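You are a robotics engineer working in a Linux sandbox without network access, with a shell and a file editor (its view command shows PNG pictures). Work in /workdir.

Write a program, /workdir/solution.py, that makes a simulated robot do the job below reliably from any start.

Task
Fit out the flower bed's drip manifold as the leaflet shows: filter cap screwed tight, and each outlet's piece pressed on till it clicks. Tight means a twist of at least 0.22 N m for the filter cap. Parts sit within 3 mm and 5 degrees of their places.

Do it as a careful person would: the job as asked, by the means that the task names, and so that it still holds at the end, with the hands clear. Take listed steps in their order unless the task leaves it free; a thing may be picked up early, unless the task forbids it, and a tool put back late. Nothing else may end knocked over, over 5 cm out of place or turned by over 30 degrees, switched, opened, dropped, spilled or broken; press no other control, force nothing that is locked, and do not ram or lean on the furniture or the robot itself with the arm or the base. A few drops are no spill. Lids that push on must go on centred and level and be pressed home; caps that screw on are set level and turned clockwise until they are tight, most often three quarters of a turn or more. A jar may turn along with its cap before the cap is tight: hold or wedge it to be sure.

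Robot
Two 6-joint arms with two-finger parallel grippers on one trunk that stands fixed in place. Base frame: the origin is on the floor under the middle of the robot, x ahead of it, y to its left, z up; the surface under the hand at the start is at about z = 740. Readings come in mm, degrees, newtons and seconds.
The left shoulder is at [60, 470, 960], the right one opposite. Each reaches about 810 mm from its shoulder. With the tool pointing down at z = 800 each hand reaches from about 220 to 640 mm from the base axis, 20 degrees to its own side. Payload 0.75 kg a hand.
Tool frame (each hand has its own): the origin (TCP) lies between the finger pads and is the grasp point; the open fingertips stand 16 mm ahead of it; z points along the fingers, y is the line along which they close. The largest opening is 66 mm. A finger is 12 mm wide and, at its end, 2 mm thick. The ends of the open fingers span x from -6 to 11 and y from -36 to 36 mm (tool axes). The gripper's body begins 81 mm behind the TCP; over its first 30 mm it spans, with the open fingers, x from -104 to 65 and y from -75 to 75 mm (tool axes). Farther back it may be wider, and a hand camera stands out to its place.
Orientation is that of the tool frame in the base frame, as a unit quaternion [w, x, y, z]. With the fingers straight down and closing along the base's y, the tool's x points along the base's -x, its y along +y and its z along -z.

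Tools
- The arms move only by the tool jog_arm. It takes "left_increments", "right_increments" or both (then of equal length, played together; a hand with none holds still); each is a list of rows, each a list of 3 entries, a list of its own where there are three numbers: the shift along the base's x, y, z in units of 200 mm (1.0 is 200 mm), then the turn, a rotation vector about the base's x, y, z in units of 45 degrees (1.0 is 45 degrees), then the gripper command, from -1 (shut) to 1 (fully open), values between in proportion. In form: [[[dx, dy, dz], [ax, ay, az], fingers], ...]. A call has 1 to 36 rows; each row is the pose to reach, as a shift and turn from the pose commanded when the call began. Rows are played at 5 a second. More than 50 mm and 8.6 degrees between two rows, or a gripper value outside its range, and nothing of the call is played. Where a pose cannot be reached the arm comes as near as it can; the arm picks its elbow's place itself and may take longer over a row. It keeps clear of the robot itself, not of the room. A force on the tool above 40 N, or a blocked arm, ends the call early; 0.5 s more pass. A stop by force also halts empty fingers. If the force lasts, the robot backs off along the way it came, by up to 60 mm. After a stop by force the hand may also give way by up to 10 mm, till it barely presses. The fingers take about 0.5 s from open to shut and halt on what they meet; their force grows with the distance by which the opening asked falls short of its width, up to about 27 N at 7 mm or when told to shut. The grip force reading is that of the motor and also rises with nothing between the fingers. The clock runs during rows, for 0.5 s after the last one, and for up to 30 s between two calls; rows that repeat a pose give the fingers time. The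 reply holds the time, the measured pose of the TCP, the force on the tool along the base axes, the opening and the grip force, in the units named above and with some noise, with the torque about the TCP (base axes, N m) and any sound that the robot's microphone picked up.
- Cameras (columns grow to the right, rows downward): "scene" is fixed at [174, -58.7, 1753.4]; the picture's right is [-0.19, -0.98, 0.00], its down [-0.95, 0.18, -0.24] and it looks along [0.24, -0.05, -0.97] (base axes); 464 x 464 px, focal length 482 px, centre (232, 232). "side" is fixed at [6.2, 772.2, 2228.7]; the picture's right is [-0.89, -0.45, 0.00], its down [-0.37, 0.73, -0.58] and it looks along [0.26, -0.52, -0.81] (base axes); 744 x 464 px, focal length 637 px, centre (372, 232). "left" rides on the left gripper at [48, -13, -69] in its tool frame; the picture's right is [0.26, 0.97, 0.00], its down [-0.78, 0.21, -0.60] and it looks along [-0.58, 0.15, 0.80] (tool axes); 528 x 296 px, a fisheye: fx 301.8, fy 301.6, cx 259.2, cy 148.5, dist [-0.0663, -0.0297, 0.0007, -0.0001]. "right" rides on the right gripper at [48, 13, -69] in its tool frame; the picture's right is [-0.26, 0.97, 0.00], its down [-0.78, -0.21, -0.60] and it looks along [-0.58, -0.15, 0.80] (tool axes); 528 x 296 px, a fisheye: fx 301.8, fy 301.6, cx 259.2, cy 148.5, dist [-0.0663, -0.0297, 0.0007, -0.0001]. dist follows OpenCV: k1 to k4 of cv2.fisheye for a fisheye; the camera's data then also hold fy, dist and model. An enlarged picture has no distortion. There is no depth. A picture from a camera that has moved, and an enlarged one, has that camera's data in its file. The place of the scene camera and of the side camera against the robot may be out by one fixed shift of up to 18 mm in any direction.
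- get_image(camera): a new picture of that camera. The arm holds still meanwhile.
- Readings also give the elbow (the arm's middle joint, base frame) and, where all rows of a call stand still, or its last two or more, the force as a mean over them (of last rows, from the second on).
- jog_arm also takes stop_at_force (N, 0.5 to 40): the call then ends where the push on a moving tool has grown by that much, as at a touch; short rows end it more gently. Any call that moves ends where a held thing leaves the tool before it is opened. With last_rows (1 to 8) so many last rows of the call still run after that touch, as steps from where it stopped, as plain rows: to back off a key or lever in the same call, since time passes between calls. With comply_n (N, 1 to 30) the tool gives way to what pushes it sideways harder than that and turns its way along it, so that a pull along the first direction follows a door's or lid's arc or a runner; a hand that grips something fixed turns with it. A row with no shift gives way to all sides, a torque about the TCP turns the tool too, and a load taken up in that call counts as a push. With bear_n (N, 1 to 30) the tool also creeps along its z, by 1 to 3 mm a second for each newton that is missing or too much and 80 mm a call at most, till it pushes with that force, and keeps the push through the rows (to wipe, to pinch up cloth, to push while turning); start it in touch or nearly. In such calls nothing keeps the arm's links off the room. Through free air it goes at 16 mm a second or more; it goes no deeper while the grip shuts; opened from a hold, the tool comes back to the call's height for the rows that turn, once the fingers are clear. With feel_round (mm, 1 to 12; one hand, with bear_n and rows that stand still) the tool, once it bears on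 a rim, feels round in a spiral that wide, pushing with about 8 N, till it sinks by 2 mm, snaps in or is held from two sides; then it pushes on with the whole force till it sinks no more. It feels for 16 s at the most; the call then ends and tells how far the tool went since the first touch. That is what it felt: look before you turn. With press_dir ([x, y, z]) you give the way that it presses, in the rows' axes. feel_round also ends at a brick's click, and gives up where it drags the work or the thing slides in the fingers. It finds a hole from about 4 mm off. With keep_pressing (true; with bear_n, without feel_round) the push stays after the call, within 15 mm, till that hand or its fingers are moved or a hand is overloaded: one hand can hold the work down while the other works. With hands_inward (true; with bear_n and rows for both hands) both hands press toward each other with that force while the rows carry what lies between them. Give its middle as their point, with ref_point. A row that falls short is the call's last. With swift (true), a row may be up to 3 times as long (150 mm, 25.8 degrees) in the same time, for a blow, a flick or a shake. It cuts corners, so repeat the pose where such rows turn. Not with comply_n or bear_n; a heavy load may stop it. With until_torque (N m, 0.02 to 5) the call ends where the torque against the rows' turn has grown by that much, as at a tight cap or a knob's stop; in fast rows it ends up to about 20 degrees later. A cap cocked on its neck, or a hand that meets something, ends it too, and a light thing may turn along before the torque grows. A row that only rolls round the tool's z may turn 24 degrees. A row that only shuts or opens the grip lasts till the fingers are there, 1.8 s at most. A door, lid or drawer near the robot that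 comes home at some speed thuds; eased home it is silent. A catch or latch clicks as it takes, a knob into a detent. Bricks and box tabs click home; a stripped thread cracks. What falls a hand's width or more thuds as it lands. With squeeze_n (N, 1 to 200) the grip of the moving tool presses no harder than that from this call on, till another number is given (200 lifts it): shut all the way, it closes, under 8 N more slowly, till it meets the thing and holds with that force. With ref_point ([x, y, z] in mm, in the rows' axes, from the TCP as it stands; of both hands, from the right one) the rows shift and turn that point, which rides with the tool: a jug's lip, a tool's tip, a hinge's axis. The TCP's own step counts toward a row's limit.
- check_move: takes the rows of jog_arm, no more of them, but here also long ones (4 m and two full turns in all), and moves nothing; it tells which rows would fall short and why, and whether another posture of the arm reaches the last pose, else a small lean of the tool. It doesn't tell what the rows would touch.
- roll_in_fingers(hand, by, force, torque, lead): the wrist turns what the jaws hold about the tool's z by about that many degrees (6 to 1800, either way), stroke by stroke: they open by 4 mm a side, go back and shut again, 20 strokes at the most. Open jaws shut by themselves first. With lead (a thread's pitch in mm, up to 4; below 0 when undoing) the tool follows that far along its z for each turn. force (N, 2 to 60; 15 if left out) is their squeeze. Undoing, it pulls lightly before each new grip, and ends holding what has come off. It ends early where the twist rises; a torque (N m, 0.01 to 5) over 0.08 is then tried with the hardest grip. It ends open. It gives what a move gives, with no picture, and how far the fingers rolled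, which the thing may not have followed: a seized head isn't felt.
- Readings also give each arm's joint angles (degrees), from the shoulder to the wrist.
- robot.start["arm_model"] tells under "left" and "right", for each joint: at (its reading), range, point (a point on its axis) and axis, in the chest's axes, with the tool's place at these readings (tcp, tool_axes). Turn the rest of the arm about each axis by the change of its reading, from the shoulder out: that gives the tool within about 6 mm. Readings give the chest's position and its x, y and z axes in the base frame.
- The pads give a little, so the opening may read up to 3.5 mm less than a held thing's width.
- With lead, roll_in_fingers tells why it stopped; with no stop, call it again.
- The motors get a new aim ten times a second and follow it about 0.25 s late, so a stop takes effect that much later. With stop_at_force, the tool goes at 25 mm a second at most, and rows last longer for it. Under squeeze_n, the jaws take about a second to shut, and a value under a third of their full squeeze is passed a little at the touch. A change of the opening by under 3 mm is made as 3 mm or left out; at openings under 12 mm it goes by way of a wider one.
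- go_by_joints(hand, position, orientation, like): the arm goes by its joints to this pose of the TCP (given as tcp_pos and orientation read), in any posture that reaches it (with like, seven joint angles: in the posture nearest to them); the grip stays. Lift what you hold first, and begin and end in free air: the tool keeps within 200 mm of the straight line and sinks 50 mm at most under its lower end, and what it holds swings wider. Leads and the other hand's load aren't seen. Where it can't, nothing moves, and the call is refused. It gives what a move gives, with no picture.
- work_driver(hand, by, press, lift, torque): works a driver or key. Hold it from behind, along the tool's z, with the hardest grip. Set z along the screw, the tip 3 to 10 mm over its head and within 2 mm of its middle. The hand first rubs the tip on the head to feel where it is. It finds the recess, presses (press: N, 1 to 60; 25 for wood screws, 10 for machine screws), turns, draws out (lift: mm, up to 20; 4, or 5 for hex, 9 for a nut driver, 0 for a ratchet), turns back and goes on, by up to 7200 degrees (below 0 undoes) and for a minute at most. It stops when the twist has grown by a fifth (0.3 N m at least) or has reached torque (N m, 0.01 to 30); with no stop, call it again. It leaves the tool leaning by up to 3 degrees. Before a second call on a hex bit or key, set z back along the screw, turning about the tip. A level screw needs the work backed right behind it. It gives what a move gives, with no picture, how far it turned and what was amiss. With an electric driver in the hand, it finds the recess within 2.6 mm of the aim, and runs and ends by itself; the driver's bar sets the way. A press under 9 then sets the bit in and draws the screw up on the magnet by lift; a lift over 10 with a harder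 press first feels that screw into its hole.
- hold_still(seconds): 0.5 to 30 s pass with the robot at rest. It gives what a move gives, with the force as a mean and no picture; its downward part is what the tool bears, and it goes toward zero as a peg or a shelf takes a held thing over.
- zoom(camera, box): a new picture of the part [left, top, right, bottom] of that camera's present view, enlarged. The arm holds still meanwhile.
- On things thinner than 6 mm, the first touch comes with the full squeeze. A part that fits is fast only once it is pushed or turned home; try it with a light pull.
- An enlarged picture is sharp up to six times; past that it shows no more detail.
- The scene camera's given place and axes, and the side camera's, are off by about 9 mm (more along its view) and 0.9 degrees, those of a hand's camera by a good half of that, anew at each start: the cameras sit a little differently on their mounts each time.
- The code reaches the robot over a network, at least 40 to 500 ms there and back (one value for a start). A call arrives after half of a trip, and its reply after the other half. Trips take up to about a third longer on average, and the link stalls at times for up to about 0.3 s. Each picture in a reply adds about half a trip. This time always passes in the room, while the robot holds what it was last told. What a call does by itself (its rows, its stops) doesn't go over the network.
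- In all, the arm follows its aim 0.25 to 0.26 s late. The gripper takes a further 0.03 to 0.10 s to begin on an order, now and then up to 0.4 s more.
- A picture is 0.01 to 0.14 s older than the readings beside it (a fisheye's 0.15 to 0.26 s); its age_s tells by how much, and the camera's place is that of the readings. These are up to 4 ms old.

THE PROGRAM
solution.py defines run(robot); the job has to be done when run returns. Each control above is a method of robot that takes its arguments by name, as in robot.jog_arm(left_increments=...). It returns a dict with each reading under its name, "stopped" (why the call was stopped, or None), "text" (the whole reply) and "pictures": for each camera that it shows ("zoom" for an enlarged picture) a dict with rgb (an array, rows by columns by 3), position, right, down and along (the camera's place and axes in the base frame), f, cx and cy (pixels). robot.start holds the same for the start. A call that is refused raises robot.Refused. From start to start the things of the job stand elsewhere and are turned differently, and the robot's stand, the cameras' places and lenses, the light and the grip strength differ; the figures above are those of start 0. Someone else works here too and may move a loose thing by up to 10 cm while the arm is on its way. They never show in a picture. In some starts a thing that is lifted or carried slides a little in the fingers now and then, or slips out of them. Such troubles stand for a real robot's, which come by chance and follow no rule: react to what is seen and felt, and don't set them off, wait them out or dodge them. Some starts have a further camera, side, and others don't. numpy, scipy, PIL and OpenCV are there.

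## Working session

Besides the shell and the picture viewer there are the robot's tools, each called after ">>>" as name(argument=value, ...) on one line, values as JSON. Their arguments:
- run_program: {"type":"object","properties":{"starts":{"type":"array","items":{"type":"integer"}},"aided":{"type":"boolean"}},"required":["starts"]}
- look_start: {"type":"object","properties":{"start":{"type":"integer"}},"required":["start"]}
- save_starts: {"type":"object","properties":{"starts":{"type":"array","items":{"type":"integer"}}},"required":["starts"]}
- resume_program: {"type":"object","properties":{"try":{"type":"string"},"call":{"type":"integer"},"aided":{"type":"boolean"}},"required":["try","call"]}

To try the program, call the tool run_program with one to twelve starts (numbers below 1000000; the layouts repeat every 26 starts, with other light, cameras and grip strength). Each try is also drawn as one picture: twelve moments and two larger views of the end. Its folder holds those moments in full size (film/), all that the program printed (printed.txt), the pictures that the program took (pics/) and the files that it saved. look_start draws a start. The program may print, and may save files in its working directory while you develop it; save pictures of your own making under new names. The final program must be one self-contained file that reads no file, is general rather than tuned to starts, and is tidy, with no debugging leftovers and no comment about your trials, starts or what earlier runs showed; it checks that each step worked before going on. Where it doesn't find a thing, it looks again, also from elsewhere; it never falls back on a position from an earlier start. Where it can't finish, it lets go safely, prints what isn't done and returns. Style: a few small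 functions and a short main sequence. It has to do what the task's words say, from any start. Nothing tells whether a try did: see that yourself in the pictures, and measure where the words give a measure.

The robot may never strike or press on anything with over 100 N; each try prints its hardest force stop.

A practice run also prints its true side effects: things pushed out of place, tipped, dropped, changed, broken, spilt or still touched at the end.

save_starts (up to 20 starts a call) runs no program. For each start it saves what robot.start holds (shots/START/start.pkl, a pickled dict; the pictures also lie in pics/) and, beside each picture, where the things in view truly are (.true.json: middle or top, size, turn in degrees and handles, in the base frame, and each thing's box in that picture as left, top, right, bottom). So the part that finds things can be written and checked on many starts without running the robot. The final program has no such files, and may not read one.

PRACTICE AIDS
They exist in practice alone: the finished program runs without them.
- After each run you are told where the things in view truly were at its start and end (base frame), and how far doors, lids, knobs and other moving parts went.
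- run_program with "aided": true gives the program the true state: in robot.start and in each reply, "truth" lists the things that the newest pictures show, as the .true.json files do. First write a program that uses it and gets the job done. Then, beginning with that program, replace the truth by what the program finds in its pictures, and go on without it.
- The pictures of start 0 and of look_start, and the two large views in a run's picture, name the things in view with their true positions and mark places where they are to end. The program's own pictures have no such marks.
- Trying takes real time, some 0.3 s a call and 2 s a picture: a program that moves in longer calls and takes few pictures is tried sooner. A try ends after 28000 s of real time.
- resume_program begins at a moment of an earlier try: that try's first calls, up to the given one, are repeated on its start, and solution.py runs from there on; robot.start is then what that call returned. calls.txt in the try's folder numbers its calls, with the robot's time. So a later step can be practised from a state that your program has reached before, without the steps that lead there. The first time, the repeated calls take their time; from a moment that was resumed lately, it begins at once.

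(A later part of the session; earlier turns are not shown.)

```bash
cd /workdir && wc -l src/* dev/*.py && cat build.py
```

```text
   58 src/10_geom.py
   86 src/20_shapes.py
   59 src/30_things.py
  150 src/40_view.py
   45 src/50_kin.py
   55 src/55_clear.py
  188 src/60_arm.py
  228 src/70_bench.py
  122 src/80_plan.py
   81 src/85_handle.py
   25 dev/base0.py
   26 dev/cam.py
   44 dev/dbg.py
   18 dev/m_cal.py
   22 dev/m_h.py
   27 dev/m_k.py
   12 dev/m_n.py
   45 dev/m_x.py
   77 dev/off.py
    6 dev/show.py
   15 dev/t_plan.py
   23 dev/t_plan2.py
 1412 total
import sys,glob,re
arg=sys.argv[1] if len(sys.argv)>1 else ''
s=''.join(open(f).read() for f in sorted(glob.glob('/workdir/src/*.py')))
if arg=='final':
    s=''.join(l for l in s.splitlines(True) if not l.strip().startswith('DBG'))
else:
    if arg: s+='\n\n'+open(arg).read()
    s+=open('/workdir/dev/dbg.py').read()
compile(s,'solution.py','exec')
open('/workdir/solution.py','w').write(s)
```

```bash
cd /workdir && cat src/10_geom.py src/20_shapes.py src/30_things.py
```

```text
"""Fits out the drip manifold: screen, sealing ring, filter cap, then the six outlets."""
from dataclasses import dataclass, field
from itertools import product

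import cv2
import numpy as np
from scipy import ndimage
from scipy.optimize import least_squares
from scipy.spatial.transform import Rotation

# ---------------------------------------------------------------- geometry (mm, degrees)
X, Y, Z = np.eye(3)
TABLE = 740.0
norm, inv = np.linalg.norm, np.linalg.inv


def unit(v):
    return v / np.maximum(norm(v, axis=-1, keepdims=True), 1e-9)


def turn(vector):
    return Rotation.from_rotvec(vector, degrees=True).as_matrix()


def turn_of(matrix):
    return Rotation.from_matrix(matrix).as_rotvec(degrees=True)


def frame(rotation=np.eye(3), origin=(0, 0, 0)):
    pose = np.eye(4)
    pose[:3, :3], pose[:3, 3] = rotation, origin
    return pose


def shift(vector):
    return frame(origin=vector)


def spin(vector, about=np.zeros(3)):
    return shift(about) @ frame(turn(vector)) @ shift(-about)


def apply(pose, points):
    return np.asarray(points, float) @ pose[:3, :3].T + pose[:3, 3]


def heading(v):
    return np.degrees(np.arctan2(v[1], v[0]))


def swing(a, b):
    """The shortest turn that takes direction a to direction b."""
    axis = np.cross(a, b)
    return unit(axis) * np.degrees(np.arctan2(norm(axis), a @ b))


def wrap(angle):
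    return (angle + 180) % 360 - 180


# ---------------------------------------------------------------- shapes of the things
TONES = ("dark", "brass", "grey", "label", "white", "red", "green", "blue", "orange")


@dataclass
class Shape:
    """Edge samples (point, tangent, both face normals, tone) and the solids that may hide them."""
    edges: np.ndarray
    solids: list = field(default_factory=list)

    def __add__(self, other):
        return Shape(np.vstack([self.edges, other.edges]), self.solids + other.solids)

    def at(self, pose):
        edges = self.edges.copy()
        edges[:, :12] = (edges[:, :12].reshape(-1, 4, 3) @ pose[:3, :3].T).reshape(-1, 12)
        edges[:, :3] += pose[:3, 3]
        return Shape(edges, [(profile, bore, pose @ own) for profile, bore, own in self.solids])

    def hides(self, points, eye):
        rays = points[:, None] + unit(eye - points)[:, None] * np.geomspace(1, 130, 36)[:, None]
        hidden = np.zeros(len(points), bool)
        for profile, bore, pose in self.solids:
            x, y, z = np.moveaxis(apply(inv(pose), rays), -1, 0)
            radius = np.interp(z, profile[:, 1], profile[:, 0], left=0, right=0)
            hidden |= ((np.hypot(x, y) < radius - 0.15) & (np.hypot(x, y) >= 1.01 * bore)).any(1)
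        return hidden

    def outline(self, eye):
        """The silhouette seen from eye: points, outward normals and the tone inside."""
        sight = eye - self.edges[:, :3]
        e = self.edges[(sight * self.edges[:, 6:9]).sum(1) * (sight * self.edges[:, 9:12]).sum(1) < 0]
        e = e[~self.hides(e[:, :3], eye)]
        out = unit(np.cross(e[:, 3:6], eye - e[:, :3]))
        out *= np.sign((out * (e[:, 6:9] + e[:, 9:12])).sum(1, keepdims=True))
        return e[:, :3], out, e[:, 12].astype(int)


def edge_rows(tone, *vectors):
    rows = np.concatenate(np.broadcast_arrays(*vectors), -1).reshape(-1, 12)
    return np.c_[rows, np.full(len(rows), TONES.index(tone))]


def lathe(tone, profile, step=1.0, bore=0):
    """A solid of revolution about z; the profile lists (radius, height) from the bottom up."""
    profile = np.array(profile, float)
    closed = np.vstack([[0, profile[0, 1]], profile, [0, profile[-1, 1]]])
    faces = unit(np.diff(closed, axis=0))[:, ::-1] * [1, -1]

    def around(rz, angles):
        return np.c_[rz[0] * np.cos(angles), rz[0] * np.sin(angles), np.full(len(angles), rz[1])]

    rows = []
    rims = [((bore, profile[0, 1]), (-1, 0), (0, -1)), ((bore, profile[-1, 1]), (0, 1), (-1, 0))]
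    for corner, below, above in [*zip(profile, faces, faces[1:]), *rims]:
        if below[0] * above[1] - below[1] * above[0] > 0:
            a = np.linspace(0, 2 * np.pi, int(2 * np.pi * corner[0] / step), endpoint=False)
            rows.append(edge_rows(tone, around(corner, a), around((1, 0), a + np.pi / 2),
                                  around(below, a), around(above, a)))
    a, half = np.radians(np.arange(0, 360, 6)), np.radians(3)
    for low, high, face in zip(profile, profile[1:], faces[1:]):
        count = int(norm(high - low) / step + 0.7) * (high[1] > low[1])
        rows += [edge_rows(tone, around(low + (high - low) * (i + 0.5) / count, a), around(high - low, a),
                           around(face, a - half), around(face, a + half)) for i in range(count)]
    return Shape(np.vstack(rows), [(profile, bore, frame())])


def box(xs, ys, zs):
    return np.array(list(product(xs, ys, zs)), float)


def block(tone, corners, step):
    """A six-sided solid from its eight corners, ordered as box() gives them."""
    rows, middle = [], corners.mean(0)
    for axis, i, j in product(range(3), (0, 1), (0, 1)):
        c = np.moveaxis(corners.reshape(2, 2, 2, 3), axis, 0)
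        (start, end), normals = c[:, i, j], []
        for side in (c[0, 1 - i, j], c[0, i, 1 - j]):
            normal = unit(np.cross(end - start, side - start))
            normals.append(normal * np.sign(normal @ (start - middle)))
        count = int(norm(end - start) / step + 0.7)
        places = (np.arange(count)[:, None] + 0.5) / max(count, 1)
        rows.append(edge_rows(tone, start + places * (end - start), end - start, *normals))
    return Shape(np.vstack(rows))


@dataclass(eq=False)
class Kind:
    """A sort of part. Its z runs from the open end to the top, and it is gripped at the height `waist`,
    where it is `width` wide. `slants` are the fingers' angles to its axis, the best first. Fitted, its
    open end is `seat` above the table, and it first meets the manifold `entry` above that."""
    name: str
    tone: str
    shape: Shape
    radius: float
    length: float
    waist: float
    width: float
    slants: tuple = (60, 70, 52, 80)
    seat: float = 60
    entry: float = 9
    squeeze: float = 200


def dripper(tone):
    body = lathe(tone, [(9, 0), (9, 10.5), (11, 12.2), (11, 21.2), (9.2, 23.4)], 0.5)
    return Kind(tone + " dripper", tone, body + lathe("dark", [(3, 23.4), (3, 28), (2, 30.4)], 0.5), 11, 30, 17, 22)


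def screen_shape():
    ends = lathe("blue", [(10, 0), (11, 1), (11, 7)], 0.6) + lathe("blue", [(11, 55), (11, 61), (10, 62)], 0.6)
    return Shape(ends.edges, ends.solids + lathe("blue", [(10.8, 7), (10.8, 55)], 20).solids)


UPRIGHT = (0, 15, 30, 42, 52, 60)
RED_DRIPPER, GREEN_DRIPPER = dripper("red"), dripper("green")
SPRAYER = Kind("sprayer", "blue", lathe("blue", [(8.7, 0), (8.7, 22), (3.8, 28)], 0.5)
               + lathe("dark", [(3, 28), (3, 40)]) + lathe("blue", [(3, 40), (11, 45.4), (10.4, 47)], 0.5),
               11, 47, 17, 17.4)
BUBBLER = Kind("bubbler", "orange", lathe("orange", [(9, 0), (9, 10.4), (12.3, 16), (12.3, 30), (8.4, 34)], 0.5),
               12.3, 34, 22, 24.5)
STOPPER = Kind("stopper", "white", lathe("white", [(9, 0), (9, 16), (7.5, 18)], 0.5), 9, 18, 12, 18, UPRIGHT)
SCREEN = Kind("filter screen", "blue", screen_shape(), 11, 62, 53, 22, UPRIGHT, seat=42, entry=40)
RING = Kind("sealing ring", "red", lathe("red", [(24, 0), (24, 8)], bore=18), 24, 8, 7.5, 48,
            (0, 15, 30, 42), seat=60, entry=44, squeeze=6)
CAP = Kind("filter cap", "grey", lathe("grey", [(23.5, 0), (23.5, 42.2), (19.3, 45)]), 23.5, 45, 28, 47,
           UPRIGHT, seat=68, entry=36)
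OUTLET_PIECES = (RED_DRIPPER, SPRAYER, GREEN_DRIPPER, BUBBLER, RED_DRIPPER, STOPPER)
KINDS = (SCREEN, RING, CAP, RED_DRIPPER, SPRAYER, GREEN_DRIPPER, BUBBLER, STOPPER)

# The manifold's frame lies under the middle of its slab, with x from the filter to outlet 6.
FILTER_X = -108
OUTLET_X = -50 + 36 * np.arange(6)
SLAB = box((-164.5, 164.5), (-54.5, 54.5), (0.5, 21.5))
OUTLET = lathe("dark", [(8.9, 46), (8.9, 60)], 2) + lathe("brass", [(3.45, 60), (3.45, 66.9), (2.35, 69)], 0.7)
MANIFOLD = sum((OUTLET.at(shift(x * X)) for x in OUTLET_X),
               block("grey", SLAB, 4) + block("label", box((-70, 150), (-55, -31), (22, 22.1)), 3)
               + lathe("dark", [(12.7, 0), (12.7, 233), (10.7, 236)], 3).at(frame(turn(90 * Y), (-84, 0, 40.2)))
               + lathe("dark", [(23.9, 22), (23.9, 60), (17, 60), (17, 80.5), (15.5, 82)], 1.5).at(shift(FILTER_X * X)))

# The leaflet's frame lies at the middle of its lower edge, with x pointing away from the robot.
LEAFLET_FACE = frame(turn(-62 * Y))
LEAFLET_SHEET = apply(LEAFLET_FACE, box((0, 282), (-211, 211), (-2, 0)))
```

```bash
cd /workdir && cat src/40_view.py src/50_kin.py src/55_clear.py
```

```text
# ---------------------------------------------------------------- fitting shapes to pictures
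def ramp(value, zero, one):
    return np.clip((value - zero) / (one - zero), 0, 1)


def wood_colour(rgb):
    """The table's log colour in a picture: the camera's reference for cast and brightness."""
    colour = np.log(cv2.GaussianBlur(rgb.astype(np.float32), (0, 0), 1) + 8)
    rg, gb = colour[..., 0] - colour[..., 1], colour[..., 1] - colour[..., 2]
    return np.median(colour[(rg > 0.03) & (rg < 0.4) & (gb > 0.18) & (gb < 0.6) & (colour[..., 1] > 4.1)], 0)


class View:
    """A picture, its camera, and how much each pixel looks like each tone."""

    def __init__(self, picture, wood, pose=None):
        axes = np.c_[picture["right"], picture["down"], picture["along"]]
        self.pose = frame(turn(turn_of(axes)), picture["position"]) if pose is None else pose
        self.focal, self.centre = picture["f"], np.array([picture["cx"], picture["cy"]]) - 0.5
        self.rgb = cv2.GaussianBlur(picture["rgb"].astype(np.float32), (0, 0), 0.7)
        self.size = np.array(self.rgb.shape[1::-1])
        self.free = np.ones(self.rgb.shape[:2], np.uint8)
        r, g, b = np.moveaxis(np.log(self.rgb + 8) - wood, -1, 0)
        grey = ramp(b - r, 0.08, 0.4) * ramp(b - r, 1.0, 0.75) * ramp(g - r, 0.55, 0.35)
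        self.timber = (ramp(np.hypot(r - g, g - b), 0.25, 0.12) * ramp(g, -1.0, -0.7)).astype(np.float32)
        self.tones = np.stack([
            ramp(np.maximum(r + 0.15, g), -0.15, -0.95),
            ramp(g - b, 0.1, 0.6) * ramp(r - g, -0.3, -0.1),
            grey * ramp(g, -1.1, -0.8),
            grey * ramp(g, -0.3, 0.45) * 2,
            grey * ramp(g, -0.35, 0.2),
            ramp(r - g, 0.12, 0.5) * ramp(r - 2 * g + b, 0.05, 0.35),
            ramp(g - r, 0.25, 0.65) * ramp(g - b, -0.2, 0.0),
            ramp(b - r, 0.65, 1.15) * ramp(b - g, 0.35, 0.5),
            ramp(r - b, 0.2, 0.7) * ramp(r - g, 0.1, 0.25) * ramp(g - b, 0.05, 0.25),
        ]).astype(np.float32)

    def project(self, points):
        local = apply(inv(self.pose), points)
        return self.centre + self.focal * local[..., :2] / np.maximum(local[..., 2:], 1)

    def ground(self, pixels, height):
        """Where the lines of sight through pixels meet a level plane."""
        flat = (np.asarray(pixels, float) - self.centre) / self.focal
        rays = flat @ self.pose[:3, :2].T + self.pose[:3, 2]
        return self.pose[:3, 3] + rays * (height - self.pose[2, 3]) / np.minimum(rays[..., 2:], -1e-3)

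    def shows(self, pixels):
        u, v = np.clip(pixels, 0, self.size - 1).astype(int).T
        return ((pixels > 3) & (pixels < self.size - 4)).all(-1) & (self.free[v, u] > 0)

    def cover(self, points, margin=3):
        """Leaves out what lies behind the convex body with these corners."""
        hull = cv2.convexHull(np.clip(self.project(points), -9000, 9000).astype(np.int32))
        cv2.fillConvexPoly(self.free, hull, 0)
        cv2.polylines(self.free, [hull], True, 0, 2 * margin)


def sample(image, pixels):
    return cv2.remap(image, pixels.astype(np.float32), None, cv2.INTER_LINEAR, borderMode=cv2.BORDER_REPLICATE)


def edge_strength(view, pixels, normals, tones, offsets):
    """Along each normal, how clearly the picture steps out of the wanted tone (offsets 0.5 px apart)."""
    line = pixels[:, None] + normals[:, None] * offsets[:, None]
    aside = normals[:, None, ::-1] * [1.2, -1.2]
    rgb = sum(sample(view.rgb, line + k * aside) for k in (-1, 0, 1)) / 3
    tone = np.zeros(line.shape[:2], np.float32)
    for t in set(tones):
        tone[tones == t] = sample(view.tones[t], line[tones == t])
    drop = ndimage.correlate1d(tone, np.r_[1, 1, 1, 1, 0, 0, 0, -1, -1, -1, -1] / 4, mode="nearest")
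    slope = norm(np.gradient(rgb, axis=1), axis=-1)
    crest = slope / np.maximum(ndimage.maximum_filter1d(slope, 13), 2.5)
    return ramp(drop, 0.08, 0.3) * crest ** 2


def nudged(pivot, change):
    return pivot @ frame(turn(change[3:]), change[:3]) @ inv(pivot)


def edge_terms(view, shape, pose, pivot, spread, reach):
    """Edge strengths across the visible outline, and how far each point moves per unit of spread."""
    points, out, tones = shape.outline(apply(inv(pose), view.pose[:3, 3]))
    points, out = apply(pose, points), out @ pose[:3, :3].T
    seen = view.shows(view.project(points))
    if seen.sum() < 12:
        return None
    points, out, tones = points[seen], out[seen], tones[seen]
    pixels = view.project(points)
    tangents = unit(view.project(points + 0.1 * np.cross(out, unit(points - view.pose[:3, 3]))) - pixels)
    normals = tangents[:, ::-1] * [1, -1]
    normals *= np.sign((normals * (view.project(points + 0.1 * out) - pixels)).sum(1, keepdims=True))
    moves = np.stack([((view.project(apply(nudged(pivot, d), points)) - pixels) * normals).sum(1) * 100
                      for d in np.diag(spread) / 100], 1)
    reach = np.ceil(np.clip(reach * np.percentile(norm(moves, axis=1), 80), 7, 110))
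    offsets = np.arange(-reach, reach + 0.1, 0.5)
    return edge_strength(view, pixels, normals, tones, offsets), offsets, moves, pixels, tones


def search_step(strength, offsets, moves, width):
    """The change that lays most of the outline on edges, by an ever finer random search."""
    random, rows = np.random.default_rng(0), np.arange(0, len(moves), len(moves) // 220 + 1)
    scale, best = np.median(norm(moves, axis=1)), np.zeros((1, 6))
    for count, keep in ((2500, 40), (1600, 20), (1200, 10), (800, 5), (500, 1)):
        blur = max(0.16 * width * scale, 0.7) * 2
        soft = ndimage.gaussian_filter1d(ndimage.maximum_filter1d(strength[rows], int(2 * blur) | 1), blur * 0.7)
        tries = np.vstack([best, np.resize(best, (count, 6)) + random.normal(0, width, (count, 6))])
        index = np.clip((tries @ moves[rows].T - offsets[0]) * 2 + 0.5, 0, len(offsets) - 1).astype(int)
        score = soft[np.arange(len(rows)), index].mean(1) - 0.002 * (tries ** 2).sum(1)
        best, width = tries[np.argsort(-score)[:keep]], width * 0.5
    return best[0]


def polish_step(strength, offsets, moves, total):
    """The least-squares change towards the nearest edges, and how well each point is then borne out."""
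    change = np.zeros(6)
    for width in (3.0, 2.0, 1.5, 1.2, 1.2):
        near = strength * np.exp(-0.5 * ((offsets - (moves @ change)[:, None]) / width) ** 2)
        peak = strength ** 2 * (abs(offsets - offsets[near.argmax(1)][:, None]) < 1.6) + 1e-9
        found = (peak * offsets).sum(1) / peak.sum(1)
        weight = near.max(1) / (1 + ((found - moves @ change) / (0.6 * width)) ** 2) / 4
        change = np.linalg.solve(moves.T * weight @ moves + np.eye(6), moves.T @ (weight * found) - total)
    return change, near.max(1)


@dataclass
class Fit:
    pose: np.ndarray
    share: float = 0.0
    count: float = 0.0


def fit(view, shape, guess, spread, pivot=None):
    """Fits a shape's outline. Spread is the doubt in shift and turn along the pivot's axes."""
    pivot, spread, total = guess if pivot is None else pivot, np.array(spread, float), np.zeros(6)
    for width in (1.0, 0.3, 0, 0):
        move = nudged(pivot, total * spread)
        terms = edge_terms(view, shape, move @ guess, move @ pivot, spread, 3 * width)
        if terms is None:
            return Fit(guess)
        if width:
            total += search_step(*terms[:3], width)
        else:
            change, support = polish_step(*terms[:3], total)
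            total += change
    result = Fit(nudged(pivot, total * spread) @ guess, support.mean(), support.sum())
    DBG_FIT(view, shape, guess, result, terms, support, total * spread)
    return result


# ---------------------------------------------------------------- arm kinematics
def about(axis, angles):
    return turn(np.multiply.outer(angles, axis))


class Chain:
    """Waist, shoulder, elbow and a three-axis wrist; every method takes stacks of poses or angles."""

    def __init__(self, model, chest):
        points = np.array(model["point"] + [model["tcp"]]) + chest
        self.shoulder, upper = points[1], points[3] - points[1]
        self.upper, self.fore, self.tool = norm(upper), norm(points[5] - points[3]), norm(points[7] - points[5])
        self.sense = np.sign(model["axis"][0][2]) ** np.array([1, 0, 0, 1, 0, 1])
        ahead = about(Z, model["at"][0] * self.sense[0]) @ X
        self.crook = np.degrees(np.arctan2(upper @ ahead, upper[2])) - model["at"][1]
        self.limits = np.delete(model["range"], 2, 0).T

    def links(self, angles):
        """The elbow's place, the wrist's place and the forearm's axes."""
        q = (angles * self.sense).T
        elbow = self.shoulder + about(Z, q[0]) @ about(Y, q[1] + self.crook) @ Z * self.upper
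        forearm = about(Z, q[0]) @ about(Y, q[1] + q[2])
        return elbow, elbow + forearm @ Z * self.fore, forearm

    def pose(self, angles):
        q, (_, wrist, forearm) = (angles * self.sense).T, self.links(angles)
        pose = np.zeros(wrist.shape[:-1] + (4, 4)) + np.eye(4)
        pose[..., :3, :3] = forearm @ about(Z, q[3]) @ about(Y, q[4]) @ about(Z, q[5])
        pose[..., :3, 3] = wrist + pose[..., :3, 2] * self.tool
        return pose

    def angles(self, pose):
        """The joint angles for a pose, elbow up and wrist bent down; NaN where it is out of reach."""
        x, y, z = (pose[..., :3, 3] - self.tool * pose[..., :3, 2] - self.shoulder).T
        cosine = (x * x + y * y + z * z - self.upper ** 2 - self.fore ** 2) / (2 * self.upper * self.fore)
        bend = np.arccos(np.clip(cosine, -1, 1))
        lean = np.arctan2(np.hypot(x, y), z) - np.arctan2(np.sin(bend), self.upper / self.fore + np.cos(bend))
        waist, lean, bend = np.degrees([np.arctan2(y, x), lean, bend])
        w = np.swapaxes(about(Z, waist) @ about(Y, lean + bend), -1, -2) @ pose[..., :3, :3]
        wrist = np.degrees([np.arctan2(w[..., 1, 2], w[..., 0, 2]), np.arccos(np.clip(w[..., 2, 2], -1, 1)),
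                            np.arctan2(w[..., 2, 1], -w[..., 2, 0])])
        angles = np.stack([waist, lean - self.crook, bend + self.crook, *wrist], -1) * self.sense
        return np.where((cosine < 1)[..., None], angles, np.nan)


# ---------------------------------------------------------------- keeping clear of things
FINGER_TIP = np.array([(x, y, z) for i, j in product((0, 1), repeat=2) for x, y, z in (
    ((-0.4, 9.5)[i], (0, 2.1)[j], 16), ((-12, 15.9)[i], (3.3, 16.2)[j], -16))])
FINGER_ROOT = np.vstack([box((-25, 21), (4, 25), [-34]), box((-31, 31), (5, 27), (-48, -58))])


def grid(xs, ys, zs, step):
    return box(*(np.linspace(a, b, int((b - a) / step) + 2) for a, b in (xs, ys, zs)))


def both_fingers(points, opening):
    return [(points + Y * opening / 2) * (1, side, 1) for side in (1, -1)]


FINGER_POINTS = np.vstack([
    box(np.linspace(np.interp(z, (-45, -16, 16), (-32, -14, -0.4)), np.interp(z, (-52, -38, 16), (31, 22, 9.5)), 4),
        (np.interp(z, (-34, 16), (5, 0)), np.interp(z, (-40, 16), (27, 2.1))), [z])
    for z in (16, 10, 4, -3, -11, -20, -30, -41, -53)])
HAND_POINTS = np.vstack([
    grid((-22, 26), (-75, 75), (-105, -80), 26), grid((-30, 32), (-32, 32), (-230, -110), 45),
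    apply(frame(turn(30 * Y), (-102, 0, -90)), grid((0, 46), (-22, 22), (-26, 0), 27)),
    apply(frame(turn(-36 * Y), (48, 0, -69)), grid((-8, 9), (-22, 22), (-16, 0), 18))])


@dataclass
class Obstacle:
    """A box (three half sizes) or a cylinder (radius and half length) around a pose."""
    pose: np.ndarray
    half: tuple

    def distance(self, points):
        local = abs(apply(inv(self.pose), points))
        if len(self.half) == 2:
            local = np.stack([np.hypot(local[..., 0], local[..., 1]), local[..., 2]], -1)
        beyond = local - self.half
        return norm(np.maximum(beyond, 0), axis=-1) + np.minimum(beyond.max(-1), 0)


def room(poses, points, obstacles, table=True):
    """For each pose, the least distance of the points that ride with it from the obstacles."""
    placed = np.einsum("nij,pj->npi", poses[:, :3, :3], points) + poses[:, None, :3, 3]
    least = placed[..., 2].min(1) - TABLE if table else np.full(len(poses), 999.0)
    reach = norm(points, axis=1).max() + 60
    for obstacle in obstacles:
        near = obstacle.distance(poses[:, :3, 3]) < reach
        least[near] = np.minimum(least[near], obstacle.distance(placed[near]).min(1))
    return least


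def hand_room(poses, opening, obstacles):
    """The hand's clearance; its body wants 3 mm more than the fingers, which may go down to the table."""
    fingers = np.vstack(both_fingers(FINGER_POINTS, opening))
    return np.minimum(room(poses, HAND_POINTS, obstacles) - 3, room(poses, fingers, obstacles, table=False))
```

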